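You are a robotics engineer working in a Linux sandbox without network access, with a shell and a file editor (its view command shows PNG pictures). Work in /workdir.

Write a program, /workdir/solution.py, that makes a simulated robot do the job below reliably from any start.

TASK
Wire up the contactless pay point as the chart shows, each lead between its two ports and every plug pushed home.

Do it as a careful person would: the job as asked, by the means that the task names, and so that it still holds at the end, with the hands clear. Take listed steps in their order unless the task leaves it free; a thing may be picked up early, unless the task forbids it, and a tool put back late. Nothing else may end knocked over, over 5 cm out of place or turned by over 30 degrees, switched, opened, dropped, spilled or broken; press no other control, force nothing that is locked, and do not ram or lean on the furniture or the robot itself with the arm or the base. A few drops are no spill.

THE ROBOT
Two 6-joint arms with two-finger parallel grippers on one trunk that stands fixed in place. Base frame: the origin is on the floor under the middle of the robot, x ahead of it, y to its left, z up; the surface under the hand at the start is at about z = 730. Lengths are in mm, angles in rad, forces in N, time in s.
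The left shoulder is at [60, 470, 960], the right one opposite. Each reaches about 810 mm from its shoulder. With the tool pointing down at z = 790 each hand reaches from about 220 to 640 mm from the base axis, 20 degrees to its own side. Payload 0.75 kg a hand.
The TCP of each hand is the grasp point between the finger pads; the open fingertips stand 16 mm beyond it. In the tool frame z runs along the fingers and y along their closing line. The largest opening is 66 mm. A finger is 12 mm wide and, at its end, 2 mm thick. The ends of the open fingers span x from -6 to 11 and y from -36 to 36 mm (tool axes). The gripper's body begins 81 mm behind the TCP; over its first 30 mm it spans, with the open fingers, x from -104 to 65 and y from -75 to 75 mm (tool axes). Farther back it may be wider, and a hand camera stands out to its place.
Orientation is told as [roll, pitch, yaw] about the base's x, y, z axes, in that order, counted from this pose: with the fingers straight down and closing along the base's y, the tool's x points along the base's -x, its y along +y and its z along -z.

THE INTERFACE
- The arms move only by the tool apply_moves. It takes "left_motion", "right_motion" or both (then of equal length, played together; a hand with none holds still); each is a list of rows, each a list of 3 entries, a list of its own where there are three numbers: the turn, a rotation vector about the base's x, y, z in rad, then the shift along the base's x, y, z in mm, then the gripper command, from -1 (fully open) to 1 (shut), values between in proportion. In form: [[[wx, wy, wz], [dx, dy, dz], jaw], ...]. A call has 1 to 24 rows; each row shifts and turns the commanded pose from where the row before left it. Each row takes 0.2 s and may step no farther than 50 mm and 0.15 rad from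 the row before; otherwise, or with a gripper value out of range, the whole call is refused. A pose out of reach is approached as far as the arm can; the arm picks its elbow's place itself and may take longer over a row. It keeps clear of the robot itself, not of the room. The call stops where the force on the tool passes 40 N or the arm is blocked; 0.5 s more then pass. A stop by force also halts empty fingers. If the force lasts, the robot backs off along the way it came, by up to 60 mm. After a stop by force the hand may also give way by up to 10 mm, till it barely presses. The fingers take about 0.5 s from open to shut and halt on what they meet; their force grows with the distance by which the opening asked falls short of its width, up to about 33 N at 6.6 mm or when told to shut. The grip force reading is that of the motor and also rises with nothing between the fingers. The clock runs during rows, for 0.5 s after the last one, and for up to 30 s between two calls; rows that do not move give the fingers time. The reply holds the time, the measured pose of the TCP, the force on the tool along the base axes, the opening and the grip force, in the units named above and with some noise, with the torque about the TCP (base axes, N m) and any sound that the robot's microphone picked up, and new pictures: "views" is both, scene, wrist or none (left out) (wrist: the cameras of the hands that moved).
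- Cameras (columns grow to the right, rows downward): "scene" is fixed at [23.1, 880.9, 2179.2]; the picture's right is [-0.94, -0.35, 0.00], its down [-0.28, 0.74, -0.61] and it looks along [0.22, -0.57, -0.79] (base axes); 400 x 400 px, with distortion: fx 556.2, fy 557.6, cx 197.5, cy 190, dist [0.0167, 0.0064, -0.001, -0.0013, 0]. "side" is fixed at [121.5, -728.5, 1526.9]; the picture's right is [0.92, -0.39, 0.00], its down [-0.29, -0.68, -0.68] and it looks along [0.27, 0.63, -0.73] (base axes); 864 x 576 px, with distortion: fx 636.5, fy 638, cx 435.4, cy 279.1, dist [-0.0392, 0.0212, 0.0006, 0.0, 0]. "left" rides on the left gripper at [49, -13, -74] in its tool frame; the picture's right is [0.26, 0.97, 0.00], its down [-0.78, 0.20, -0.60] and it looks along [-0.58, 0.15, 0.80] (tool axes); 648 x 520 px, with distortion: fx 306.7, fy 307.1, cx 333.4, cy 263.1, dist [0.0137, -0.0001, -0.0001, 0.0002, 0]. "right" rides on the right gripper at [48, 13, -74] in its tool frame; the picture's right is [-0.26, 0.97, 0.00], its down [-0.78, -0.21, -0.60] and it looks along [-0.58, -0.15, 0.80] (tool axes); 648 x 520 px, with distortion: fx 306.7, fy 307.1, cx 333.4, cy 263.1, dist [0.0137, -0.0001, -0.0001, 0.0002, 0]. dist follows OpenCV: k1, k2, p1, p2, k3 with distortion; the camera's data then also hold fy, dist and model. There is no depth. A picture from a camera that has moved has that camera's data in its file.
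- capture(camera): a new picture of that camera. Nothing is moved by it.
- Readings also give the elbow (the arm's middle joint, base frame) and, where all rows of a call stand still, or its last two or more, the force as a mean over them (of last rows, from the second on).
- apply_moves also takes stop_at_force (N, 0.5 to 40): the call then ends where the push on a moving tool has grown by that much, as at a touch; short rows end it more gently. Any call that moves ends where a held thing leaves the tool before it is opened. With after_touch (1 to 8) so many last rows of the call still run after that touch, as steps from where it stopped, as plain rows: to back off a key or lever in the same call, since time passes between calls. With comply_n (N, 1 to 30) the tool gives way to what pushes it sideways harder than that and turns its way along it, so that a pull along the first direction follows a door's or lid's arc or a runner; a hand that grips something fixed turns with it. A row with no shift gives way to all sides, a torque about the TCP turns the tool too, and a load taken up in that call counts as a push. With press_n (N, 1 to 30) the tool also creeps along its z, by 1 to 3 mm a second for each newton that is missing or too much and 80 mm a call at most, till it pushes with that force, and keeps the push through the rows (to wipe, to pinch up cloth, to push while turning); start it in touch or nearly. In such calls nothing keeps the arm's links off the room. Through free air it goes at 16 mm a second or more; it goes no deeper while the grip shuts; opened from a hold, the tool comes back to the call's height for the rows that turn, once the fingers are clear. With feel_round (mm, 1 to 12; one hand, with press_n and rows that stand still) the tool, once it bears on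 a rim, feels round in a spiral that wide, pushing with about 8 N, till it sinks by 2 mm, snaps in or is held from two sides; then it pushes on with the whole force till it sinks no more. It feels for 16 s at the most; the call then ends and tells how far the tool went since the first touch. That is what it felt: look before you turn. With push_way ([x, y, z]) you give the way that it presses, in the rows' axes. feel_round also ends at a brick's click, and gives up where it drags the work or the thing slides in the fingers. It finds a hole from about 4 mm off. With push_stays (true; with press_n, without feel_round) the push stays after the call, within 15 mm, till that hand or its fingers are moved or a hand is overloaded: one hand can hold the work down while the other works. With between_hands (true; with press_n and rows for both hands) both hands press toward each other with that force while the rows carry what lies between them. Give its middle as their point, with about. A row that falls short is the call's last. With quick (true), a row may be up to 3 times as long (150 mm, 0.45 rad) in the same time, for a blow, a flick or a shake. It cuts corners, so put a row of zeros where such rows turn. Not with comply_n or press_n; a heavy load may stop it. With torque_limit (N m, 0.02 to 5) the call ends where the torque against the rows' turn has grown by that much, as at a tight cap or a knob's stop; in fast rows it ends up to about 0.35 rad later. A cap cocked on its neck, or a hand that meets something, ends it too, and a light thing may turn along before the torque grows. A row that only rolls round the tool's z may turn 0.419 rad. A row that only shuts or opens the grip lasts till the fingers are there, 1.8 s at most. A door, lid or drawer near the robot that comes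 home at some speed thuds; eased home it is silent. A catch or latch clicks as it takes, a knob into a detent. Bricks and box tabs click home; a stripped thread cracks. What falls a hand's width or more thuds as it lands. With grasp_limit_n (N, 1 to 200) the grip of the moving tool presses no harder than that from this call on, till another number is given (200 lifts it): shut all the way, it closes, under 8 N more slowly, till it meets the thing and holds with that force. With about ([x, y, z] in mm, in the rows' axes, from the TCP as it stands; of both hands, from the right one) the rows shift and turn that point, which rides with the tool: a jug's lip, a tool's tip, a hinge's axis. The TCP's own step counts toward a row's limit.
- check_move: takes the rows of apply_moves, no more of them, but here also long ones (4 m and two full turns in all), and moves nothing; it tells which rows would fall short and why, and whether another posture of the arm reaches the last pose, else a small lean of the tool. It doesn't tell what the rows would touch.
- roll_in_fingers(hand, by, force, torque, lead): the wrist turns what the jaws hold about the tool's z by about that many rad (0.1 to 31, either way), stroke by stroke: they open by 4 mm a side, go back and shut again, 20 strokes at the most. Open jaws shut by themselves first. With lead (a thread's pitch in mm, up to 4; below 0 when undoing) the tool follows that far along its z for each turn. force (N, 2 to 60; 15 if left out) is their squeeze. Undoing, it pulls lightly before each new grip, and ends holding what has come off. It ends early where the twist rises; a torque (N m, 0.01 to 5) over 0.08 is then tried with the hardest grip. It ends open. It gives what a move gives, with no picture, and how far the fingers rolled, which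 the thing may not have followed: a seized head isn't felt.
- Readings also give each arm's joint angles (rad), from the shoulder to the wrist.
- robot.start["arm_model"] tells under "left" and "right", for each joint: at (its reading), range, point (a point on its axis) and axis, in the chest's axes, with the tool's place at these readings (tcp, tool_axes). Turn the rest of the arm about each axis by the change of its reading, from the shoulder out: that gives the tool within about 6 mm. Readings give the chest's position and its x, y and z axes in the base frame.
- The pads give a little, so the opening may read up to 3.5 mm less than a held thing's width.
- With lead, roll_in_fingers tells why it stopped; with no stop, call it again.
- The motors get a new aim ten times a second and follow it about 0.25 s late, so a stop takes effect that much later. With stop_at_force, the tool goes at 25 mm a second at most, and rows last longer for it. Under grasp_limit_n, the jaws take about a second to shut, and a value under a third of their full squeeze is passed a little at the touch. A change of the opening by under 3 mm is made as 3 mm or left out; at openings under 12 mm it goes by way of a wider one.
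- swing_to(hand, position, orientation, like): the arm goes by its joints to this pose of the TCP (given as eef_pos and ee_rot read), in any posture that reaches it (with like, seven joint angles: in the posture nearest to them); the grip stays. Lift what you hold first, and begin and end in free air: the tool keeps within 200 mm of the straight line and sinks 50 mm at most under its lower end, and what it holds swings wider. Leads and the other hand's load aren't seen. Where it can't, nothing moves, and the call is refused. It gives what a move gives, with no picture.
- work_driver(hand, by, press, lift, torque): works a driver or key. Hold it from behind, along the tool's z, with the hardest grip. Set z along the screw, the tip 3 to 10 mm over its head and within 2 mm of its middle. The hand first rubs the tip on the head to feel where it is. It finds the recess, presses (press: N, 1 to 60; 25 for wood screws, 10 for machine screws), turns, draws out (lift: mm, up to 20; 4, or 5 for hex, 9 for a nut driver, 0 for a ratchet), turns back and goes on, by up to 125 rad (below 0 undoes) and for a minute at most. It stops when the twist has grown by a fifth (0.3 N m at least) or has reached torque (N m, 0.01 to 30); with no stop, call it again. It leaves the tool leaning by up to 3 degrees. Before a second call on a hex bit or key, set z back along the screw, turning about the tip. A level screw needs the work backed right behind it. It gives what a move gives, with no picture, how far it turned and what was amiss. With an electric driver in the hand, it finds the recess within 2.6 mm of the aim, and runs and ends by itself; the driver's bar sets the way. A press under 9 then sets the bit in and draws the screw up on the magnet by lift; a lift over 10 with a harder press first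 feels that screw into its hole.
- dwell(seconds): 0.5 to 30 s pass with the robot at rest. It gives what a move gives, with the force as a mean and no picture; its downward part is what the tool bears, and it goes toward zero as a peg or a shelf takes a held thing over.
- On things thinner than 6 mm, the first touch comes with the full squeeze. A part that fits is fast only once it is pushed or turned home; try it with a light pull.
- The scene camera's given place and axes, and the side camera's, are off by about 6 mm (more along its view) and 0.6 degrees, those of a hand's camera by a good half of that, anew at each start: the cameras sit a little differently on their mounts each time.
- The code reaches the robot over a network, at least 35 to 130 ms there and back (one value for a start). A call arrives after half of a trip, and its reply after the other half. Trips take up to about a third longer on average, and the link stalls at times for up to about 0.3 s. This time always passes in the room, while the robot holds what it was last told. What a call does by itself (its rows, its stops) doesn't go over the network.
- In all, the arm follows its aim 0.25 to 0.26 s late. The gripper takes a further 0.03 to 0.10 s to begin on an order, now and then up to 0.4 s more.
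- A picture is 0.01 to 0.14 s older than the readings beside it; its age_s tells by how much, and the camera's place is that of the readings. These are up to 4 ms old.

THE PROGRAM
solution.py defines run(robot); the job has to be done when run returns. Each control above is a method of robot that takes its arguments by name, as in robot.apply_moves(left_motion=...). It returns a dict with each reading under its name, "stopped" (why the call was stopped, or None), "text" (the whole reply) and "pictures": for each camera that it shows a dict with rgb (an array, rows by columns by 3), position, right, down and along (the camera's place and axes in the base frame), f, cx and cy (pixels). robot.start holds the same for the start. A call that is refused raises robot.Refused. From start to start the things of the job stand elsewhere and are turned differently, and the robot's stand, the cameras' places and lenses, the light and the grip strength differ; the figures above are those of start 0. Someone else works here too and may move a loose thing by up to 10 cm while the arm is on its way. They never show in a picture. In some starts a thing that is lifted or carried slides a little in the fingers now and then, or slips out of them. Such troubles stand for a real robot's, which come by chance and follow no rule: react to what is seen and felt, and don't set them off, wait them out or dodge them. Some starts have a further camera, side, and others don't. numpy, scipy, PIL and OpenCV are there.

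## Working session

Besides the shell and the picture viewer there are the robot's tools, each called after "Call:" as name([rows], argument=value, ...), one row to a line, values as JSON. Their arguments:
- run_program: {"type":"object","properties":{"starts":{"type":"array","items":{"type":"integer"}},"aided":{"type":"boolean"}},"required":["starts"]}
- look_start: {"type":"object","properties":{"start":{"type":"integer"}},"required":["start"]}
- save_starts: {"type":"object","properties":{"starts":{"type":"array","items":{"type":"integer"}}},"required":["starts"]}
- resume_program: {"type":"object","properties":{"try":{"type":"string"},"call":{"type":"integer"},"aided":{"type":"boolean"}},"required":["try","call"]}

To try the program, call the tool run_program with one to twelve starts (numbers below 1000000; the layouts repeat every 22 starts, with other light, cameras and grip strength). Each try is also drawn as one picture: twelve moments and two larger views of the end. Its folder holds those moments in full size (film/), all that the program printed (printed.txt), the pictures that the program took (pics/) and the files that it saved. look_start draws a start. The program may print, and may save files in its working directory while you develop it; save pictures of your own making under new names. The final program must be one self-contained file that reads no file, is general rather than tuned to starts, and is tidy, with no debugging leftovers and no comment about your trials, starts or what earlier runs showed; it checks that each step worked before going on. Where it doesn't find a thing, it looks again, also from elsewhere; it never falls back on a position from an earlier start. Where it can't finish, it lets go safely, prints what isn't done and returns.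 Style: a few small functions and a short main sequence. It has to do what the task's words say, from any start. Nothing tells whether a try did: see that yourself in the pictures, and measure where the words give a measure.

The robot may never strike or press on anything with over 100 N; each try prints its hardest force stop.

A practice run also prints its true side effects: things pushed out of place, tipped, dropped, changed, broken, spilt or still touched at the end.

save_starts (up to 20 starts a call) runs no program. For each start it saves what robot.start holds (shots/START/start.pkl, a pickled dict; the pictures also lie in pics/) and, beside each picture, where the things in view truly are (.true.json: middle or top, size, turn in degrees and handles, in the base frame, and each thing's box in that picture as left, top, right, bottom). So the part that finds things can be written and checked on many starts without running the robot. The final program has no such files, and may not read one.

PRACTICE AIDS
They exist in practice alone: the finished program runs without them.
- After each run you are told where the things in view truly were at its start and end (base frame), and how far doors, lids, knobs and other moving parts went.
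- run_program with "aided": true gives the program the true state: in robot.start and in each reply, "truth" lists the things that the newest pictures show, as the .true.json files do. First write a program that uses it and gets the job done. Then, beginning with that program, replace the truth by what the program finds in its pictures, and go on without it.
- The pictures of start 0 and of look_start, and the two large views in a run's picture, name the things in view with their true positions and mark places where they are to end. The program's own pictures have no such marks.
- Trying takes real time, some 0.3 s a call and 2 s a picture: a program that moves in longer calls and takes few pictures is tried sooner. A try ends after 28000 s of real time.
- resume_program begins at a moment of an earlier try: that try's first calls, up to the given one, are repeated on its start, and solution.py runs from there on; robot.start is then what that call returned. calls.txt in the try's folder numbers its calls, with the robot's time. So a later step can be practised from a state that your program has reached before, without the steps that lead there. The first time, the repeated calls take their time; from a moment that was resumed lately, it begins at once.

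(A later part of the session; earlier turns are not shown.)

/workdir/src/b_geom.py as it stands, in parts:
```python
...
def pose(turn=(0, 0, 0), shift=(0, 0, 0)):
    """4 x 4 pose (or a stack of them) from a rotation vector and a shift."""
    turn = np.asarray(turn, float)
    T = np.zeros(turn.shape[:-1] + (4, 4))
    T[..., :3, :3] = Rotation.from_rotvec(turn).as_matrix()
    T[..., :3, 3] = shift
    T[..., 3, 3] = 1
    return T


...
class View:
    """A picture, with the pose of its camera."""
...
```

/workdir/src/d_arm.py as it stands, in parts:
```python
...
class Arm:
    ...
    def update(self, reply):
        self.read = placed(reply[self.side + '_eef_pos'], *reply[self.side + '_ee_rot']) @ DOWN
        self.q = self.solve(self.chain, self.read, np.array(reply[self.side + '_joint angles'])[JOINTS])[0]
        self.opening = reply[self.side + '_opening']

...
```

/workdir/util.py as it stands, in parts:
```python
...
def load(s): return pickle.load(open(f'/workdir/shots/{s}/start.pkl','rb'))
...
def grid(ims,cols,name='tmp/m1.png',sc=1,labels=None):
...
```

```bash
cd /workdir; cat src/d_arm.py src/e_survey.py dev.py exp.py
```

```text
# ---------------------------------------------------------------- the arms

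JOINTS = [0, 1, 3, 4, 5, 6]
PLAY = np.array([3.5, 8, 7, 3, 3, 1]) / 1000  # about how far friction makes each joint trail its aim
# Outline of an open fingertip in the hand's frame: the tool's axes, from the middle of the fingers' ends.
FINGERTIP = np.array([[4.3, 49.7, -10.9], [6, 33, 0], [-6, 33, 0], [-4.3, 32, -20], [-4.3, 50, -26]])
TOOL_TO_HAND = pose(shift=[3.5, 0, 16])
ERROR_SPREAD = np.repeat([0.006, 3.5, 0.025, 0.008], [3, 3, 6, 6])  # camera's turn and shift, joints' offset and sag
ROW_SPREAD = np.array([1e-3, 1e-3, 0.02, 100, 100, 2])


class Arm:
    """One arm's chain of joints, with what the pictures have told about its errors."""

    def __init__(self, side, start):
        model = start['arm_model'][side]
        chest = pose(shift=start['chest position'])
        self.side, self.sign = side, 1 if side == 'left' else -1
        self.axis = np.array(model['axis'])[JOINTS]
        self.axis /= norm(self.axis, axis=1, keepdims=True)
        self.point = apply(chest, model['point'])[JOINTS]
        self.at, self.limits = np.array(model['at'])[JOINTS], np.array(model['range'])[JOINTS].T
        self.tool = chest @ pose(Rotation.from_matrix(np.array(model['tool_axes']).T).as_rotvec(), model['tcp'])
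        self.error, self.slack, self.jaw = np.zeros(18), np.zeros(6), -1.0
        self.q, self.mount_shift, self.views = self.at, None, []
        self.update(start)
        self.camera = inv(self.read) @ View(start['pictures'][side]).read
        self.to_hand = inv(self.camera) @ TOOL_TO_HAND

    def chain(self, q):
        """The tool's pose as it reads at these joint angles, the joints' axes and points on them."""
        T, axes, points = np.eye(4), [], []
        for axis, point, turn in zip(self.axis, self.point, hinge(self.axis, self.point, q - self.at)):
            axes.append(T[:3, :3] @ axis)
            points.append(apply(T, point))
            T = T @ turn
        return T @ self.tool, np.array(axes), np.array(points)

    @staticmethod
    def true_camera(error, read, axes, points):
        """The camera's true pose in the base frame from its read pose; takes stacks too."""
        lever = np.cross(axes, read[..., None, :3, 3] - points)[..., 2] / 500
        turns = hinge(axes, points, error[6:12] + error[12:] * lever)
        T = read @ pose(error[:3], error[3:6])
        for j in reversed(range(6)):
            T = turns[..., j, :, :] @ T
        return T

    def hand(self, q):
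        """The hand's true pose in the base frame, and the joints' axes and points."""
        tool, axes, points = self.chain(q)
        return self.true_camera(self.error, tool @ self.camera, axes, points) @ self.to_hand, axes, points

    def solve(self, chain, goal, q):
        """Joint angles near q that bring the chain's end to the goal, and by how much it falls short."""
        weight = np.repeat([200, 1], 3)
        for _ in range(40):
            T, axes, points = chain(q)
            gap = between(T, goal) * weight
            if norm(gap) < 0.02:
                break
            J = np.c_[200 * axes, np.cross(axes, T[:3, 3] - points)].T
            q = np.clip(q + np.clip(np.linalg.solve(J.T @ J + 25 * np.eye(6), J.T @ gap), -0.3, 0.3), *self.limits)
        return q, norm(gap)

    def update(self, reply):
        self.read = placed(reply[self.side + '_eef_pos'], *reply[self.side + '_ee_rot']) @ DOWN
        self.q = self.solve(self.chain, self.read, np.array(reply[self.side + '_joint angles'])[JOINTS])[0]
        self.opening = reply[self.side + '_opening']

    def find_fingers(self):
        """Learn from the open fingertips, which stand still in the pictures, how the camera sits on the hand."""
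        view = View.__new__(View)
        view.__dict__.update(self.views[-1].__dict__, pose=inv(TOOL_TO_HAND) @ self.camera)
        gray = np.max([v.gray for v in self.views], axis=0)
        spots = []
        for side in (1, -1):
            outline = view.project(FINGERTIP * [1, side, 1])
            x, y = np.round(outline[1]).astype(int)
            fine = cv2.fillPoly(np.ones((244, 244), np.float32),
                                [np.int32(np.round((outline - [x, y] + 30.5) * 64 - 8))], 0, shift=4)
            drawing = cv2.GaussianBlur(cv2.resize(fine, (61, 61), interpolation=cv2.INTER_AREA), (0, 0), 1)
            window = gray[y - 75:y + 76, x - 75:x + 76]
            dark, bright = np.percentile(window, [8, 80])
            window = np.clip(window, dark + 10, 10 + (dark + bright) / 2).astype(np.float32)
            spot, fit = summit(cv2.matchTemplate(window, drawing, cv2.TM_CCOEFF_NORMED), outline[1] - 45)
            if fit < 0.93:
                return False
            spots.append(spot)
        tips = FINGERTIP[1] * [[1, 1, 1], [1, -1, 1]]
        shift = least_squares(lambda s: (view.project(tips - s) - spots).ravel(), np.zeros(3)).x
        self.to_hand = inv(shifted(view.pose, shift))
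        self.mount_shift = shift @ view.pose[:3, :3]
        return True


class Rig:
    """The robot, moved and seen in the frame of the row of devices."""

    def __init__(self, robot):
        self.robot, self.reply = robot, robot.start
        self.arms = [Arm(side, robot.start) for side in ('left', 'right')]
        self.row = np.array([0, 0, 0, 520, 0, 730.0])  # turn and shift of the row in the base frame

    def to_row(self, row=None):
        row = self.row if row is None else row
        return inv(pose(row[:3], row[3:]))

    def where(self, arm):
        return self.to_row() @ arm.hand(arm.q)[0]

    def joints(self, arm, goal, q=None):
        return arm.solve(arm.hand, inv(self.to_row()) @ goal, arm.q if q is None else q)

    def play(self, arm, rows, **options):
        self.reply = self.robot.apply_moves(**{arm.side + '_motion': rows}, **options)
        for each in self.arms:
            each.update(self.reply)
        return self.reply

    def rows(self, arm, step, speed):
        n = int(np.ceil(max(norm(step[:3]) / 0.11, norm(step[3:]) / speed, 1)))
        return [[list(step[:3] / n), list(step[3:] / n), arm.jaw]] * n

    def move(self, arm, goal, speed=35, **options):
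        """One straight move of the hand, with the aim set ahead by the joints' friction."""
        before = arm.q
        turn = self.joints(arm, goal)[0] - before
        ahead = np.where(abs(turn) > 0.0012, np.sign(turn) * PLAY, arm.slack)
        aim = before + turn + ahead - arm.slack
        rows = self.rows(arm, between(arm.read, arm.chain(aim)[0]), speed)
        for i in range(0, len(rows), 24):
            self.play(arm, rows[i:i + 24], **options)
        arm.slack = np.clip(arm.slack + aim - arm.q, -PLAY, PLAY)

    def settle(self, arm, goal, within, point=(0, 0, 0), tries=8):
        """Move until this point of the hand is within so many mm of its place."""
        for _ in range(tries):
            miss = norm(apply(self.where(arm), point) - apply(goal, point))
            if miss < within and norm(between(self.where(arm), goal)[:3]) < 0.02 * max(within, 1):
                return True
            self.move(arm, goal)
        return False

    def set_jaws(self, arm, opening, **options):
        arm.jaw = float(1 - opening / 33)
        self.play(arm, [[[0, 0, 0], [0, 0, 0], arm.jaw]] * 2, **options)

    def picture(self, arm):
        self.reply = self.robot.capture(camera=arm.side)
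        if arm.side + '_eef_pos' in self.reply:
            arm.update(self.reply)
        view = View(self.reply['pictures'][arm.side])
        view.joints = arm.chain(arm.q)[1:]
        view.pose = self.to_row() @ arm.true_camera(arm.error, view.read, *view.joints)
        return view

    def look(self, arm, spread=None):
        """A picture whose pose is fitted to the marks in it; the arm's errors are learnt anew."""
        view = self.picture(arm)
        prior = view.pose
        if spread is not None:
            search_pose(view, spread)
        fit_pose(view, prior, np.repeat([0.01, 2], 3) if spread is None else spread)
        arm.views.append(view)
        self.calibrate()
        view.pose = self.to_row() @ arm.true_camera(arm.error, view.read, *view.joints)
        return view

    def calibrate(self):
        """Fit the row's place and both arms' errors to the marks in the first and the latest pictures."""
        data = []
        for arm in self.arms:
            views = [v for v in arm.views[:8] + arm.views[8:][-25:] if len(v.points) > 1]
            data.append(views and (
                views[0], np.repeat(range(len(views)), [len(v.points) for v in views]),
                np.concatenate([v.points for v in views]), np.concatenate([v.spots for v in views]),
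                np.array([v.read for v in views]), *np.array([v.joints for v in views]).swapaxes(0, 1)))

        def misfit(x):
            out = [(x[:6] - [0, 0, 0, 520, 0, 730]) / ROW_SPREAD]
            for arm, error, seen in zip(self.arms, x[6:].reshape(2, -1), data):
                out.append(error / ERROR_SPREAD)
                if arm.mount_shift is not None:
                    out.append((error[3:6] - arm.mount_shift) / 1.0)
                if seen:
                    lens, which, points, spots, *posture = seen
                    T = (self.to_row(x[:6]) @ arm.true_camera(error, *posture))[which]
                    local = ((points - T[:, :3, 3])[:, None] @ T[:, :3, :3])[:, 0]
                    out.append((lens.pixels(local) - spots).ravel() / 0.4)
            return np.concatenate(out)

        x = least_squares(misfit, np.r_[self.row, self.arms[0].error, self.arms[1].error], loss='soft_l1',
                          x_scale=np.r_[ROW_SPREAD, ERROR_SPREAD, ERROR_SPREAD], max_nfev=15, ftol=1e-4).x
        self.row, self.arms[0].error, self.arms[1].error = x[:6], x[6:24], x[24:]


def hand_pose(position, pitch, yaw=0.0):
    """The hand with its fingers' ends at a place, leaning forward by the pitch."""
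    return placed(position, 0, -pitch, yaw) @ DOWN


# ---------------------------------------------------------------- finding the row and calibrating

def find_row(rig, arm):
    """Try places of the row in a picture from this arm, and take the one at which most marks fit."""
    view, spread = rig.picture(arm), np.array([0.04, 0.04, 0.04, 25, 35, 10])
    guess, best = view.pose, (0, None)
    for shift in [(x, y, 0) for x in (-35, 35) for y in (-150, -50, 50, 150)]:
        view.pose = shifted(guess, shift)
        vote = search_pose(view, spread)
        best = max(best, (vote, view.pose), key=lambda b: b[0])
    if best[0] < 3:
        return False
    view.pose = best[1]
    fit_pose(view, best[1], spread)
    if len(view.points) < 8:
        return False
    rig.row[3:5] -= (view.pose - guess)[:2, 3]
    arm.views.append(view)
    rig.calibrate()
    return True


def rest_pose(rig, arm):
    return rig.to_row() @ hand_pose([340, arm.sign * 330, 960], 0.15)


def survey(rig):
    """Find the row, then look at it from several sides with each hand to learn the arms' errors."""
    wide = np.repeat([0.04, 12], 3)
    for arm in rig.arms:
        rig.move(arm, rest_pose(rig, arm))
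    for arm in rig.arms[::-1]:
        for x, y, z in ((380, 110, 920), (340, 170, 900), (410, 60, 930)):
            rig.move(arm, rig.to_row() @ hand_pose([x, arm.sign * y, z], 0.6))
            if len(rig.look(arm, wide).points) >= 6 if rig.arms[1].views else find_row(rig, arm):
                break
        else:
            raise Stuck('the devices were not found')
        inner, outer = -rig.row[4] + arm.sign * 80, -rig.row[4] + arm.sign * 290
        for place, pitch, yaw in (([-140, inner, 110], 0.55, 0), ([-90, inner, 70], 0.4, arm.sign * 0.3),
                                  ([-130, outer, 110], 0.25, -arm.sign * 0.3), ([-80, outer, 70], 0.3, arm.sign * 0.2)):
            rig.move(arm, hand_pose(place, pitch, yaw))
            rig.look(arm, wide)
        for height in (150, 200, 120):
            rig.move(arm, hand_pose([-170, (inner + outer) / 2, height], 0.0))
            rig.look(arm, wide / 2)
            if arm.find_fingers():
                break
        rig.move(arm, rest_pose(rig, arm))
    rig.calibrate()


class Stuck(Exception):
    """A step cannot be finished."""


import pickle as _pk, time as _time
_LOG=open('dev.txt','w',buffering=1) if __name__!='lib' else None
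def dbg(*a):
    if _LOG: print(*[np.round(x,2).tolist() if isinstance(x,(np.ndarray,float,np.floating)) else x for x in a],file=_LOG)
_n=[0]
def keep(view,tag,**kw):
    _n[0]+=1
    _pk.dump((dict(view.__dict__,gray=None),kw),open(f'v{_n[0]:03d}_{tag}.pkl','wb'))
def truth(rig,colour):
    return [t for t in rig.reply.get('truth',[]) if t['name']==colour+' plug']
def run(robot):
    rig=Rig(robot);T0=robot.start['truth']
    t=_time.time();survey(rig);dbg('row',rig.row,_time.time()-t)
    for a in rig.arms: dbg(a.side,[len(v.points) for v in a.views],a.mount_shift,np.degrees(a.error[:3]),a.error[3:6],np.degrees(a.error[6:]))
    for ai,colour,pick,py,pitch,W in((0,'green',max,334.3,.3,14),(0,'grey',max,194.8,.5,17),(1,'red',min,-310.4,.3,12),(1,'yellow',min,-185.2,.5,15)):
        arm=rig.arms[ai]
        t=pick([t for t in T0 if t['name']==colour+' plug'],key=lambda t:t['centre'][1])
        c=apply(rig.to_row(),t['centre']);yaw=np.radians(t['yaw']+90)-rig.row[2]
        G=hand_pose([c[0],c[1],1+6*np.sin(pitch)],pitch,yaw)
        rig.move(arm,shifted(G,[-20,0,90]));keep(rig.look(arm),'hover',c=c,yaw=yaw)
        rig.set_jaws(arm,W+18)
        rig.settle(arm,shifted(G,[0,0,25]),2);keep(rig.look(arm),'near',c=c,yaw=yaw)
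        ok=rig.settle(arm,G,1);dbg('at grasp',ok,between(G,rig.where(arm)),rig.reply[arm.side+'_ft_force']);keep(rig.look(arm),'open',c=c,yaw=yaw,hand=rig.where(arm))
        rig.set_jaws(arm,0);dbg('opening',arm.opening,rig.reply[arm.side+'_grasp_force'],between(G,rig.where(arm)));keep(rig.look(arm),'shut',hand=rig.where(arm))
        H=rig.where(arm);L={14:46,17:49,12:50,15:53}[W]
        P=placed([c[0],c[1],t['size'][1]/2],0,0,yaw)@pose(shift=[L/2,0,0]);inh=inv(H)@P
        rig.move(arm,shifted(G,[-15,0,35]));keep(rig.look(arm),'lift',hand=rig.where(arm));dbg(truth(rig,colour))
        for gap in(30,12,4):
            ok=rig.settle(arm,placed([-gap,py,35])@inv(inh),.7,inh[:3,3]);v=rig.look(arm);keep(v,f'gap{gap}',hand=rig.where(arm),inh=inh);dbg(gap,ok,(rig.where(arm)@inh)[:3,3],len(v.points),truth(rig,colour))
        r=rig.play(arm,[[[0,0,0],[0,0,0],1]]*4,press_n=20,feel_round=4,push_way=[1,0,0]);dbg(r['text'],r['stopped'],(rig.where(arm)@inh)[:3,3]);keep(rig.look(arm),'in',hand=rig.where(arm));dbg(truth(rig,colour))
        rig.set_jaws(arm,W+14);rig.move(arm,shifted(rig.where(arm),[-10,0,50]));rig.set_jaws(arm,66);keep(rig.look(arm),'after');dbg(truth(rig,colour))
        if colour in('grey','yellow'): rig.move(arm,rest_pose(rig,arm))
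```

```bash
cd /workdir; python - <<'E'
s=open('src/b_geom.py').read()
s=s.replace("Rotation.from_rotvec(turn).as_matrix()\n    T[..., :3, 3] = shift","Rotation.from_rotvec(turn.reshape(-1, 3)).as_matrix().reshape(turn.shape + (3,))\n    T[..., :3, 3] = shift")
open('src/b_geom.py','w').write(s)
E
cat src/*.py dev.py exp.py > solution.py; grep -n "reshape(turn" solution.py; cat util.py
```

```text
19:    T[..., :3, :3] = Rotation.from_rotvec(turn.reshape(-1, 3)).as_matrix().reshape(turn.shape + (3,))
import pickle,json,glob,numpy as np,cv2
from scipy.spatial.transform import Rotation as Rot
def load(s): return pickle.load(open(f'/workdir/shots/{s}/start.pkl','rb'))
def KD(p): return np.array([[p['f'],0,p['cx']],[0,p['fy'],p['cy']],[0,0,1.]]),np.array(p['dist'],float)
def Rc(p): return np.array([p['right'],p['down'],p['along']],float).T
def proj(p,X):
    X=np.asarray(X,float); sh=X.shape[:-1]
    Y=(X.reshape(-1,3)-p['position'])@Rc(p)
    x=Y[:,0]/Y[:,2];y=Y[:,1]/Y[:,2];r=x*x+y*y;k1,k2,p1,p2,k3=p['dist']
    g=1+k1*r+k2*r*r
    u=x*g+2*p1*x*y+p2*(r+2*x*x); v=y*g+p1*(r+2*y*y)+2*p2*x*y
    o=np.stack([u*p['f']+p['cx'],v*p['fy']+p['cy']],-1); o[Y[:,2]<=0]=-1e4
    return o.reshape(sh+(2,))
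def ray(p,uv):
    K,D=KD(p); n=cv2.undistortPoints(np.array(uv,float).reshape(-1,1,2),K,D).reshape(-1,2)
    return np.c_[n,np.ones(len(n))]@Rc(p).T
def onz(p,uv,z):
    d=ray(p,uv); return p['position']+d*((z-p['position'][2])/d[:,2:3])
def topview(p,z=730,x0=200,x1=750,y0=-550,y1=550,s=1):
    xs=np.arange(x1,x0,-1/s);ys=np.arange(y1,y0,-1/s)
    X=np.stack(np.broadcast_arrays(xs[:,None],ys[None,:],z),-1)
    uv=proj(p,X).astype(np.float32)
    return cv2.remap(p['rgb'][:,:,::-1].copy(),uv[...,0],uv[...,1],cv2.INTER_CUBIC)
def grid(ims,cols,name='tmp/m1.png',sc=1,labels=None):
    out=[]
    for i,im in enumerate(ims):
        im=cv2.resize(np.ascontiguousarray(im),None,fx=sc,fy=sc,interpolation=cv2.INTER_AREA if sc<1 else cv2.INTER_CUBIC) if sc!=1 else np.ascontiguousarray(im).copy()
        if im.ndim==2: im=cv2.cvtColor(im,cv2.COLOR_GRAY2BGR)
        if labels is not None: cv2.putText(im,str(labels[i]),(4,16),0,0.5,(0,255,255),1,cv2.LINE_AA)
        out.append(im)
    h=max(o.shape[0] for o in out);w=max(o.shape[1] for o in out)
    out=[np.pad(o,((0,h-o.shape[0]),(0,w-o.shape[1]),(0,0))) for o in out]
    while len(out)%cols: out.append(out[0]*0)
    cv2.imwrite('/workdir/'+name,np.vstack([np.hstack(out[i:i+cols]) for i in range(0,len(out),cols)]))
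def up(p): return p['rgb'][::-1,::-1,::-1]
def planeview(p,o,u,v,w,h,s=1):
    a=np.arange(int(w*s))/s;b=np.arange(int(h*s))/s
    X=np.array(o,float)+a[None,:,None]*np.array(u,float)+b[:,None,None]*np.array(v,float)
    uv=proj(p,X).astype(np.float32)
    return cv2.remap(p['rgb'][:,:,::-1].copy(),uv[...,0],uv[...,1],cv2.INTER_CUBIC)
```

Call:
run_program(starts=[3], aided=true)

```text
start 3: the program ran to its end; ended at 172 s after 174 calls; force stops 1, the hardest at 40 N; side effects: none; picture: runs/007_start3/film.png
truly, at the start (base frame, mm): green lead middle [365.0, 186.0, 732.0]; green plug middle [462.0, 271.0, 734.0], turned -75.0 degrees; green plug middle [492.0, 159.0, 735.0], turned -75.0 degrees; grey lead middle [325.0, 25.0, 732.0]; grey plug middle [455.0, 44.0, 735.0], turned -108.0 degrees; grey plug middle [418.0, -66.0, 735.0], turned -108.0 degrees; yellow lead middle [318.0, -204.0, 733.0]; yellow plug middle [442.0, -158.0, 736.0], turned -96.0 degrees; yellow plug middle [430.0, -273.0, 736.0], turned -96.0 degrees; red lead middle [289.0, -384.0, 733.0]; red plug middle [405.0, -325.0, 736.0], turned -89.0 degrees; red plug middle [406.0, -441.0, 736.0], turned -89.0 degrees; column middle [405.0, -585.0, 743.0], turned -90.0 degrees; bell foot middle [490.0, -625.0, 738.0], turned -90.0 degrees; sea disc middle [400.0, -665.0, 736.0], turned -90.0 degrees
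truly, at the end (base frame, mm): green lead middle [394.0, 186.0, 741.0]; green plug middle [523.0, 230.0, 766.0], turned -90.0 degrees; green plug middle [492.0, 159.0, 735.0], turned -75.0 degrees; grey lead middle [356.0, 45.0, 732.0]; grey plug middle [500.0, 56.0, 735.0], turned -111.0 degrees; grey plug middle [419.0, -66.0, 735.0], turned -111.0 degrees; yellow lead middle [371.0, -241.0, 741.0]; yellow plug middle [442.0, -158.0, 736.0], turned -89.0 degrees; yellow plug middle [526.0, -290.0, 767.0], turned -91.0 degrees; red lead middle [359.0, -398.0, 741.0]; red plug middle [405.0, -325.0, 736.0], turned -89.0 degrees; red plug middle [525.0, -415.0, 766.0], turned -90.0 degrees; column middle [405.0, -585.0, 743.0], turned -90.0 degrees; bell foot middle [490.0, -625.0, 738.0], turned -90.0 degrees; sea disc middle [400.0, -665.0, 736.0], turned -90.0 degrees
```

```bash
cd /workdir/runs/007_start3; cat dev.txt; ls; tail -30 calls.txt | cut -c1-200
```

```text
row [-0.0, 0.0, 0.02, 535.42, -102.36, 732.05] 39.3
left [23, 11, 6, 4, 0, 4] [0.41, -2.32, -4.23] [0.1, 0.13, 0.25] [-3.33, -1.74, -4.57] [0.37, 0.39, -1.11, -2.4, 2.96, 0.33, 0.0, 0.53, -3.03, -0.53, 0.54, -0.01]
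right [35, 21, 17, 10, 7, 21] [-1.7, -1.29, 1.03] [0.14, -0.86, -0.27] [-2.78, 0.96, 3.19] [1.85, -0.05, -0.39, -2.94, -0.19, -4.6, 0.0, 0.11, -0.9, -2.37, 1.29, -0.05]
at grasp True [-0.0, -0.0, 0.01, 0.38, 0.2, 0.37] [4.7, -2.7, -0.7]
opening 12.9 30.4 [0.0, 0.0, 0.01, -0.74, -0.28, 0.42]
[{'name': 'green plug', 'centre': [446.0, 272.0, 764.0], 'size': [14.0, 9.0, 46.0], 'yaw': -77.0, 'tilt': 89, 'foot_top_z': [759.0, 769.0]}, {'name': 'green plug', 'centre': [492.0, 159.0, 735.0], 'size': [17.0, 10.0, 49.0], 'yaw': -75.0, 'tilt': 90, 'foot_top_z': [730.0, 740.0]}]
30 False [-31.52, 334.46, 33.51] 2 [{'name': 'green plug', 'centre': [478.0, 230.0, 765.0], 'size': [14.0, 9.0, 46.0], 'yaw': -90.0, 'tilt': 90, 'foot_top_z': [761.0, 770.0]}, {'name': 'green plug', 'centre': [492.0, 159.0, 735.0], 'size': [17.0, 10.0, 49.0], 'yaw': -75.0, 'tilt': 90, 'foot_top_z': [730.0, 740.0]}]
12 True [-12.02, 334.11, 35.57] 2 [{'name': 'green plug', 'centre': [497.0, 230.0, 768.0], 'size': [14.0, 9.0, 46.0], 'yaw': -90.0, 'tilt': 89, 'foot_top_z': [763.0, 773.0]}, {'name': 'green plug', 'centre': [492.0, 159.0, 735.0], 'size': [17.0, 10.0, 49.0], 'yaw': -75.0, 'tilt': 90, 'foot_top_z': [730.0, 740.0]}]
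4 True [-4.1, 333.73, 34.46] 3 [{'name': 'green plug', 'centre': [505.0, 230.0, 767.0], 'size': [14.0, 9.0, 46.0], 'yaw': -90.0, 'tilt': 89, 'foot_top_z': [762.0, 772.0]}, {'name': 'green plug', 'centre': [492.0, 159.0, 735.0], 'size': [17.0, 10.0, 49.0], 'yaw': -75.0, 'tilt': 90, 'foot_top_z': [730.0, 740.0]}]
clock: 65.5
left_eef_pos: [528.5, 224.6, 781.4]
left_ee_rot: [-0.029, -0.222, 0.047]
left_ft_force: [1.9, -0.6, 3.5]
left_mean force: [-15.99, 6.1, 4.66]
left_ft_torque: [0.02, -0.02, 0.04]
left_opening: 12.9
left_grasp_force: 30.4
left_joint angles: [0.517, 0.716, 0.0, 1.461, -0.133, 0.766, 0.646]
left_elbow: [270.0, 350.0, 1147.1]
right_eef_pos: [336.7, -312.3, 982.1]
right_ee_rot: [0.081, -0.135, -0.106]
right_ft_force: [-0.3, 0.6, 1.9]
right_mean force: [1.24, 0.84, -0.45]
right_ft_torque: [-0.03, 0.12, -0.01]
right_opening: 66.0
right_grasp_force: 0.1
right_joint angles: [0.527, -0.194, 0.0, 2.058, -0.016, 1.124, 0.634]
right_elbow: [60.0, -469.9, 1266.0]
left joints allow a turn about the tool's z of: [3.665, -2.269]
the left tool went since the first touch: [7.7, 0.6, -0.8]
chest position: [-0.4, -0.0, 959.9]
chest axes: [[1.0, -0.0001, 0.0002], [0.0001, 1.0, 0.0], [-0.0002, 0.0, 1.0]]
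heard: snap
stopped in row 4 (left hand): it sank and bears again, or is held from two sides; the commanded pose is now the measured one stopped in row 4 (left hand): it sank and bears again, or is held from two sides; the commanded pose is now the measured one [14.72, 333.22, 30.36]
[{'name': 'green plug', 'centre': [523.0, 230.0, 766.0], 'size': [14.0, 9.0, 46.0], 'yaw': -90.0, 'tilt': 90, 'foot_top_z': [761.0, 771.0]}, {'name': 'green plug', 'centre': [492.0, 159.0, 735.0], 'size': [17.0, 10.0, 49.0], 'yaw': -75.0, 'tilt': 90, 'foot_top_z': [730.0, 740.0]}]
[{'name': 'green plug', 'centre': [523.0, 230.0, 766.0], 'size': [14.0, 9.0, 46.0], 'yaw': -90.0, 'tilt': 90, 'foot_top_z': [761.0, 771.0]}, {'name': 'green plug', 'centre': [492.0, 159.0, 735.0], 'size': [17.0, 10.0, 49.0], 'yaw': -75.0, 'tilt': 90, 'foot_top_z': [730.0, 740.0]}]
at grasp True [-0.0, 0.0, -0.0, 0.22, 0.33, 0.21] [-4.1, 5.9, 4.5]
opening 15.9 29.4 [-0.01, 0.0, -0.0, 1.41, -0.47, 0.22]
[{'name': 'grey plug', 'centre': [436.0, 47.0, 761.0], 'size': [17.0, 10.0, 49.0], 'yaw': -109.0, 'tilt': 89, 'foot_top_z': [756.0, 767.0]}, {'name': 'grey plug', 'centre': [418.0, -66.0, 735.0], 'size': [17.0, 10.0, 49.0], 'yaw': -108.0, 'tilt': 90, 'foot_top_z': [730.0, 740.0]}]
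30 True [-29.44, 194.69, 35.01] 4 [{'name': 'grey plug', 'centre': [479.0, 89.0, 766.0], 'size': [17.0, 10.0, 49.0], 'yaw': -90.0, 'tilt': 90, 'foot_top_z': [760.0, 771.0]}, {'name': 'grey plug', 'centre': [418.0, -66.0, 735.0], 'size': [17.0, 10.0, 49.0], 'yaw': -108.0, 'tilt': 90, 'foot_top_z': [730.0, 740.0]}]
12 False [-13.19, 194.93, 33.77] 2 [{'name': 'grey plug', 'centre': [496.0, 90.0, 764.0], 'size': [17.0, 10.0, 49.0], 'yaw': -90.0, 'tilt': 90, 'foot_top_z': [759.0, 769.0]}, {'name': 'grey plug', 'centre': [418.0, -66.0, 735.0], 'size': [17.0, 10.0, 49.0], 'yaw': -108.0, 'tilt': 90, 'foot_top_z': [730.0, 740.0]}]
4 True [-3.8, 194.27, 35.16] 2 [{'name': 'grey plug', 'centre': [505.0, 89.0, 765.0], 'size': [17.0, 10.0, 49.0], 'yaw': -90.0, 'tilt': 90, 'foot_top_z': [760.0, 770.0]}, {'name': 'grey plug', 'centre': [418.0, -66.0, 735.0], 'size': [17.0, 10.0, 49.0], 'yaw': -108.0, 'tilt': 90, 'foot_top_z': [730.0, 740.0]}]
clock: 104.7
left_eef_pos: [518.3, 80.9, 784.4]
left_ee_rot: [-0.059, -0.417, -0.026]
left_ft_force: [0.2, -2.3, 2.6]
left_mean force: [-13.8, 2.44, 0.22]
left_ft_torque: [-0.04, 0.01, 0.13]
left_opening: 15.9
left_grasp_force: 30.2
left_joint angles: [0.782, 0.871, 0.0, 1.19, -0.347, 0.759, 0.956]
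left_elbow: [249.9, 281.0, 1108.1]
right_eef_pos: [336.7, -312.0, 982.2]
right_ee_rot: [0.081, -0.136, -0.104]
right_ft_force: [0.8, -0.5, 0.0]
right_mean force: [0.24, 0.07, 0.12]
right_ft_torque: [-0.02, -0.01, 0.01]
right_opening: 66.0
right_grasp_force: 0.0
right_joint angles: [0.529, -0.195, 0.0, 2.058, -0.016, 1.122, 0.634]
right_elbow: [60.0, -469.9, 1266.0]
left joints allow a turn about the tool's z of: [4.014, -2.094]
the left tool went since the first touch: [3.0, 0.5, 6.9]
chest position: [-0.3, 0.1, 959.9]
chest axes: [[1.0, 0.0, 0.0002], [0.0, 1.0, -0.0001], [-0.0002, 0.0001, 1.0]]
stops so far: 1, the hardest at 40 N
stopped in row 4 (left hand): the force on the tool passed its limit at 40 N (the readings are from after the stop); the commanded pose is now the measured one stopped in row 4 (left hand): the force on the tool passed its limit at 40 N (the readings are from after the stop); the commanded pose is now the measured one [8.54, 189.9, 33.75]
[{'name': 'grey plug', 'centre': [516.0, 88.0, 767.0], 'size': [17.0, 10.0, 49.0], 'yaw': -94.0, 'tilt': 81, 'foot_top_z': [758.0, 776.0]}, {'name': 'grey plug', 'centre': [419.0, -66.0, 735.0], 'size': [17.0, 10.0, 49.0], 'yaw': -110.0, 'tilt': 90, 'foot_top_z': [730.0, 740.0]}]
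[{'name': 'grey plug', 'centre': [500.0, 56.0, 735.0], 'size': [17.0, 10.0, 49.0], 'yaw': -111.0, 'tilt': 90, 'foot_top_z': [730.0, 740.0]}, {'name': 'grey plug', 'centre': [419.0, -66.0, 735.0], 'size': [17.0, 10.0, 49.0], 'yaw': -111.0, 'tilt': 90, 'foot_top_z': [730.0, 740.0]}]
at grasp True [0.0, 0.0, -0.0, 0.1, -0.78, -0.07] [-3.9, -1.2, 3.7]
opening 10.9 29.8 [-0.0, -0.01, 0.0, 1.63, -0.7, 0.08]
[{'name': 'red plug', 'centre': [405.0, -325.0, 736.0], 'size': [12.0, 12.0, 50.0], 'yaw': -89.0, 'tilt': 90, 'foot_top_z': [730.0, 742.0]}, {'name': 'red plug', 'centre': [390.0, -446.0, 769.0], 'size': [12.0, 12.0, 50.0], 'yaw': -90.0, 'tilt': 90, 'foot_top_z': [763.0, 776.0]}]
30 True [-29.73, -311.07, 34.62] 3 [{'name': 'red plug', 'centre': [405.0, -325.0, 736.0], 'size': [12.0, 12.0, 50.0], 'yaw': -89.0, 'tilt': 90, 'foot_top_z': [730.0, 742.0]}, {'name': 'red plug', 'centre': [489.0, -417.0, 765.0], 'size': [12.0, 12.0, 50.0], 'yaw': -90.0, 'tilt': 90, 'foot_top_z': [759.0, 772.0]}]
12 True [-11.97, -310.23, 34.46] 3 [{'name': 'red plug', 'centre': [405.0, -325.0, 736.0], 'size': [12.0, 12.0, 50.0], 'yaw': -89.0, 'tilt': 90, 'foot_top_z': [730.0, 742.0]}, {'name': 'red plug', 'centre': [507.0, -416.0, 766.0], 'size': [12.0, 12.0, 50.0], 'yaw': -90.0, 'tilt': 90, 'foot_top_z': [759.0, 772.0]}]
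4 True [-4.2, -310.56, 34.68] 1 [{'name': 'red plug', 'centre': [405.0, -325.0, 736.0], 'size': [12.0, 12.0, 50.0], 'yaw': -89.0, 'tilt': 90, 'foot_top_z': [730.0, 742.0]}, {'name': 'red plug', 'centre': [515.0, -416.0, 766.0], 'size': [12.0, 12.0, 50.0], 'yaw': -90.0, 'tilt': 90, 'foot_top_z': [760.0, 772.0]}]
clock: 138.9
left_eef_pos: [348.7, 316.8, 995.7]
left_ee_rot: [-0.089, -0.19, 0.038]
left_ft_force: [1.1, -1.6, 1.2]
left_mean force: [2.06, -1.49, -0.58]
left_ft_torque: [0.08, 0.19, 0.01]
left_opening: 65.9
left_grasp_force: 0.0
left_joint angles: [0.499, -0.213, 0.0, 2.035, -0.021, 1.11, 0.536]
left_elbow: [54.9, 473.2, 1266.0]
right_eef_pos: [521.0, -419.3, 780.6]
right_ee_rot: [0.054, -0.234, -0.135]
right_ft_force: [-0.2, 0.0, 5.8]
right_mean force: [-15.97, -0.45, 5.74]
right_ft_torque: [-0.06, -0.22, 0.06]
right_opening: 10.9
right_grasp_force: 30.3
right_joint angles: [0.112, 0.538, 0.0, 1.82, -0.007, 0.543, 0.244]
right_elbow: [263.9, -447.0, 1186.9]
right joints allow a turn about the tool's z of: [2.793, -3.316]
the right tool went since the first touch: [8.5, 0.8, 0.9]
chest position: [-0.4, 0.1, 959.9]
chest axes: [[1.0, 0.0, 0.0003], [0.0, 1.0, -0.0001], [-0.0003, 0.0001, 1.0]]
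heard: snap
stops so far: 1, the hardest at 40 N
stopped in row 4 (right hand): it sank and bears again, or is held from two sides; the commanded pose is now the measured one stopped in row 4 (right hand): it sank and bears again, or is held from two sides; the commanded pose is now the measured one [5.85, -309.66, 33.73]
[{'name': 'red plug', 'centre': [405.0, -325.0, 736.0], 'size': [12.0, 12.0, 50.0], 'yaw': -89.0, 'tilt': 90, 'foot_top_z': [730.0, 742.0]}, {'name': 'red plug', 'centre': [525.0, -415.0, 766.0], 'size': [12.0, 12.0, 50.0], 'yaw': -90.0, 'tilt': 89, 'foot_top_z': [760.0, 773.0]}]
[{'name': 'red plug', 'centre': [405.0, -325.0, 736.0], 'size': [12.0, 12.0, 50.0], 'yaw': -89.0, 'tilt': 90, 'foot_top_z': [730.0, 742.0]}, {'name': 'red plug', 'centre': [525.0, -415.0, 766.0], 'size': [12.0, 12.0, 50.0], 'yaw': -90.0, 'tilt': 89, 'foot_top_z': [760.0, 773.0]}]
at grasp True [-0.0, 0.0, 0.0, -0.13, -0.51, -0.64] [-0.4, 0.0, -1.9]
opening 13.9 29.5 [0.0, -0.0, -0.0, 1.2, -0.22, 0.13]
[{'name': 'yellow plug', 'centre': [442.0, -158.0, 736.0], 'size': [15.0, 13.0, 53.0], 'yaw': -96.0, 'tilt': 90, 'foot_top_z': [730.0, 743.0]}, {'name': 'yellow plug', 'centre': [413.0, -276.0, 770.0], 'size': [15.0, 13.0, 53.0], 'yaw': -97.0, 'tilt': 89, 'foot_top_z': [763.0, 776.0]}]
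30 True [-30.25, -184.86, 34.62] 1 [{'name': 'yellow plug', 'centre': [442.0, -158.0, 736.0], 'size': [15.0, 13.0, 53.0], 'yaw': -96.0, 'tilt': 90, 'foot_top_z': [730.0, 743.0]}, {'name': 'yellow plug', 'centre': [482.0, -290.0, 765.0], 'size': [15.0, 13.0, 53.0], 'yaw': -91.0, 'tilt': 90, 'foot_top_z': [758.0, 772.0]}]
12 True [-11.59, -185.15, 34.79] 2 [{'name': 'yellow plug', 'centre': [442.0, -158.0, 736.0], 'size': [15.0, 13.0, 53.0], 'yaw': -95.0, 'tilt': 90, 'foot_top_z': [730.0, 743.0]}, {'name': 'yellow plug', 'centre': [500.0, -291.0, 765.0], 'size': [15.0, 13.0, 53.0], 'yaw': -91.0, 'tilt': 90, 'foot_top_z': [759.0, 772.0]}]
4 True [-3.72, -185.51, 35.3] 1 [{'name': 'yellow plug', 'centre': [442.0, -158.0, 736.0], 'size': [15.0, 13.0, 53.0], 'yaw': -94.0, 'tilt': 90, 'foot_top_z': [730.0, 743.0]}, {'name': 'yellow plug', 'centre': [508.0, -291.0, 765.0], 'size': [15.0, 13.0, 53.0], 'yaw': -91.0, 'tilt': 90, 'foot_top_z': [759.0, 772.0]}]
clock: 166.8
left_eef_pos: [348.6, 317.1, 995.3]
left_ee_rot: [-0.091, -0.192, 0.04]
left_ft_force: [0.8, -0.3, -0.1]
left_mean force: [0.44, -0.38, 0.38]
left_ft_torque: [0.06, 0.0, -0.02]
left_opening: 65.9
left_grasp_force: 0.0
left_joint angles: [0.499, -0.215, 0.0, 2.039, -0.021, 1.107, 0.536]
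left_elbow: [54.9, 473.2, 1266.0]
right_eef_pos: [523.8, -296.8, 779.9]
right_ee_rot: [0.063, -0.452, -0.15]
right_ft_force: [-1.0, -0.3, 5.0]
right_mean force: [-12.54, -4.09, 2.15]
right_ft_torque: [-0.03, -0.2, 0.04]
right_opening: 13.9
right_grasp_force: 30.2
right_joint angles: [0.433, 0.569, 0.0, 1.833, -0.538, 0.374, 1.037]
right_elbow: [252.0, -380.9, 1181.0]
right joints allow a turn about the tool's z of: [1.92, -4.014]
the right tool went since the first touch: [13.0, -1.3, -3.3]
chest position: [-0.4, -0.0, 959.9]
chest axes: [[1.0, 0.0, 0.0003], [0.0, 1.0, 0.0], [-0.0003, 0.0, 1.0]]
heard: snap
stops so far: 1, the hardest at 40 N
stopped in row 4 (right hand): it sank and bears again, or is held from two sides; the commanded pose is now the measured one stopped in row 4 (right hand): it sank and bears again, or is held from two sides; the commanded pose is now the measured one [14.48, -184.54, 35.66]
[{'name': 'yellow plug', 'centre': [442.0, -158.0, 736.0], 'size': [15.0, 13.0, 53.0], 'yaw': -89.0, 'tilt': 90, 'foot_top_z': [730.0, 743.0]}, {'name': 'yellow plug', 'centre': [526.0, -290.0, 767.0], 'size': [15.0, 13.0, 53.0], 'yaw': -91.0, 'tilt': 88, 'foot_top_z': [759.0, 774.0]}]
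[{'name': 'yellow plug', 'centre': [442.0, -158.0, 736.0], 'size': [15.0, 13.0, 53.0], 'yaw': -89.0, 'tilt': 90, 'foot_top_z': [730.0, 743.0]}, {'name': 'yellow plug', 'centre': [526.0, -290.0, 767.0], 'size': [15.0, 13.0, 53.0], 'yaw': -91.0, 'tilt': 88, 'foot_top_z': [759.0, 774.0]}]
calls.txt
dev.txt
film
film.png
pics
printed.txt
solution.py
v001_hover.pkl
v002_near.pkl
v003_open.pkl
v004_shut.pkl
v005_lift.pkl
v006_gap30.pkl
v007_gap12.pkl
v008_gap4.pkl
v009_in.pkl
v010_after.pkl
v011_hover.pkl
v012_near.pkl
v013_open.pkl
v014_shut.pkl
v015_lift.pkl
v016_gap30.pkl
v017_gap12.pkl
v018_gap4.pkl
v019_in.pkl
v020_after.pkl
v021_hover.pkl
v022_near.pkl
v023_open.pkl
v024_shut.pkl
v025_lift.pkl
v026_gap30.pkl
v027_gap12.pkl
v028_gap4.pkl
v029_in.pkl
v030_after.pkl
v031_hover.pkl
v032_near.pkl
v033_open.pkl
v034_shut.pkl
v035_lift.pkl
v036_gap30.pkl
v037_gap12.pkl
v038_gap4.pkl
v039_in.pkl
v040_after.pkl
145 148.4 s apply_moves
146 149.3 s apply_moves
147 150.0 s apply_moves
148 150.8 s apply_moves
149 150.9 s capture
150 152.2 s apply_moves
151 152.2 s capture
152 153.3 s apply_moves
153 153.3 s capture
154 154.6 s apply_moves
155 155.4 s apply_moves
156 156.1 s apply_moves
157 156.2 s capture
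158 157.1 s apply_moves
159 157.9 s apply_moves
160 158.0 s capture
161 158.8 s apply_moves
162 159.9 s apply_moves
163 160.7 s apply_moves
164 161.4 s apply_moves
165 162.2 s apply_moves
166 163.0 s apply_moves
167 163.0 s capture
168 166.8 s apply_moves
169 166.8 s capture
170 168.2 s apply_moves
171 169.1 s apply_moves
172 170.3 s apply_moves
173 170.3 s capture
174 172.4 s apply_moves
```

View /workdir/runs/007_start3/film.png

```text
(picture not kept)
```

```bash
cd /workdir; cat src/*.py > lib.py; cat > vv.py <<'E'
import pickle,glob,sys,numpy as np,cv2
from util import grid
import lib
from lib import *
def loadv(f):
    d,kw=pickle.load(open(f,'rb'))
    v=View.__new__(View);v.__dict__.update(d);v.gray=cv2.cvtColor(v.rgb,cv2.COLOR_RGB2GRAY).astype(np.float32)
    return v,kw
def upv(v): return np.ascontiguousarray(v.rgb[::-1,::-1,::-1])
if __name__=='__main__':
    fs=[]
    for a in sys.argv[4:]: fs+=sorted(glob.glob(f'runs/{sys.argv[1]}*/{a}'))
    grid([upv(loadv(f)[0]) for f in fs],int(sys.argv[2]),sc=float(sys.argv[3]),labels=[f.split('/')[-1] for f in fs])
E
python vv.py 007 3 0.8 'v00[1-9]*'
```

```text
(no output)
```

View /workdir/tmp/m1.png

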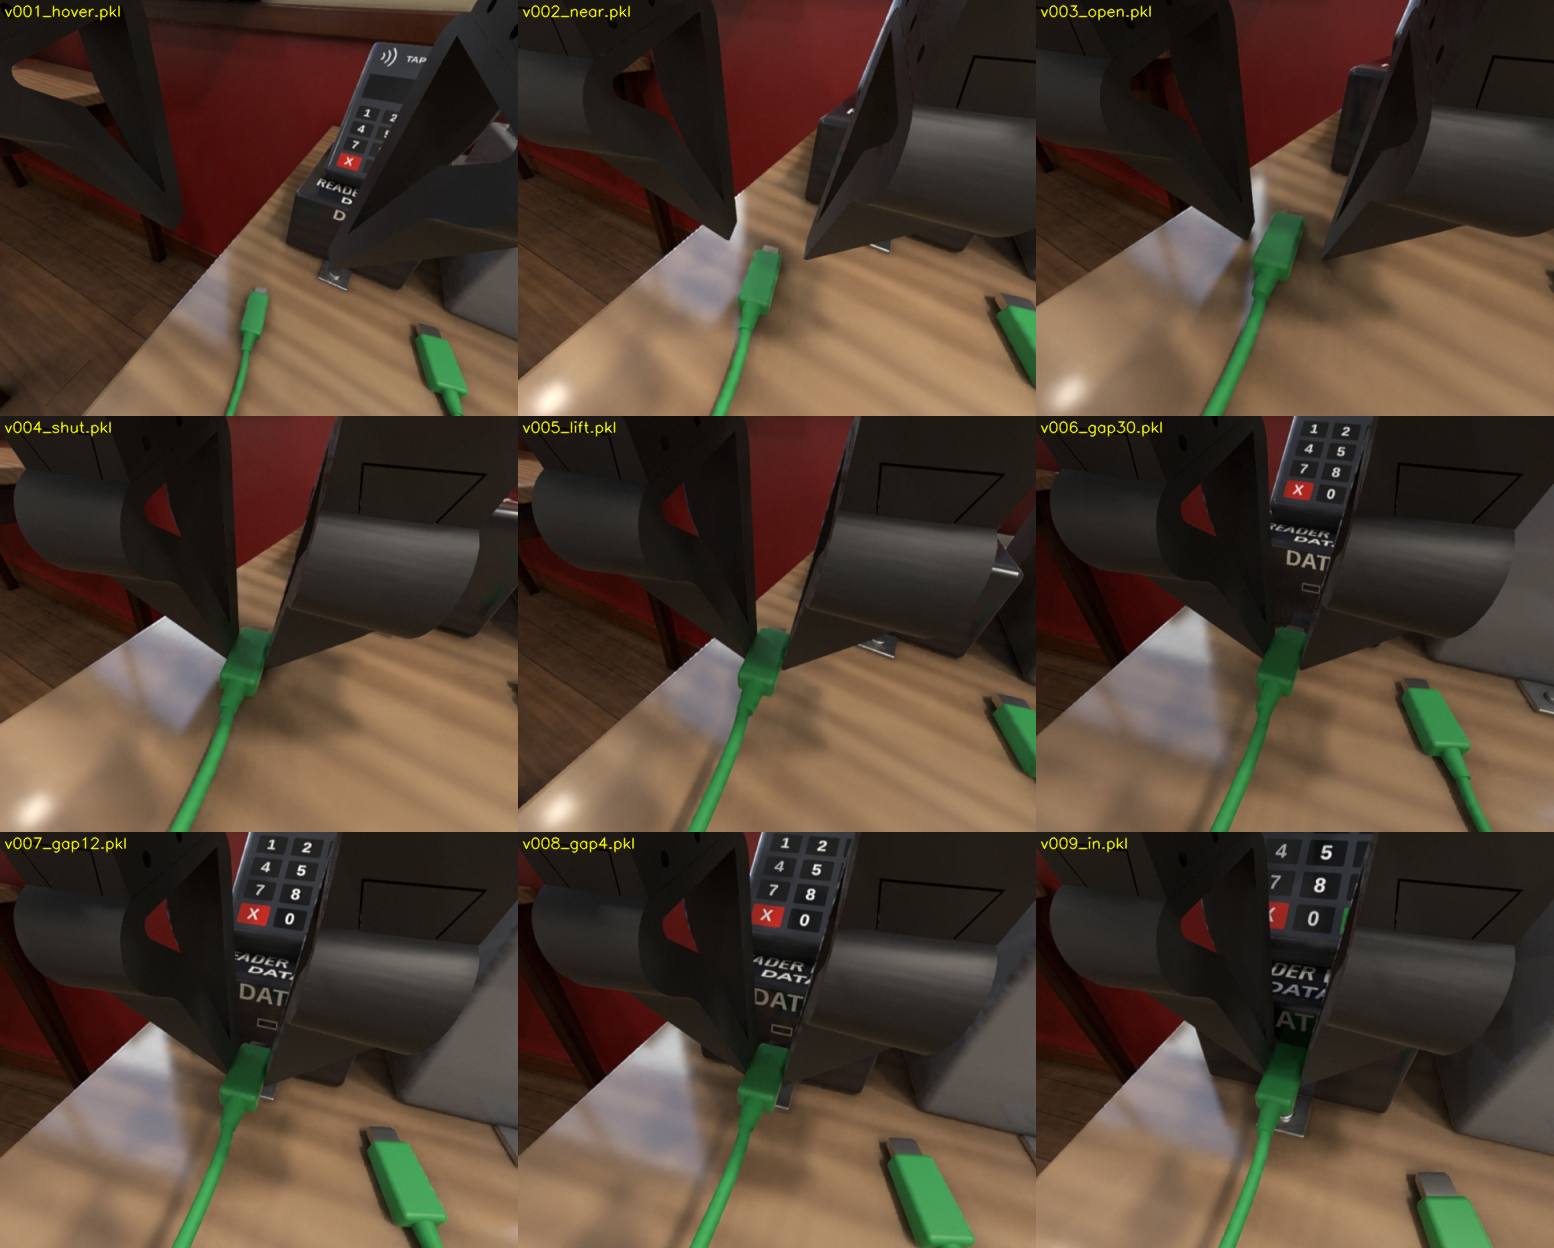

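```bash
cd /workdir; python vv.py 007 4 0.6 'v01[1-48-9]*' 'v02[1-489]*' 'v03[1-489]*' v016* v026*
```

```text
(no output)
```

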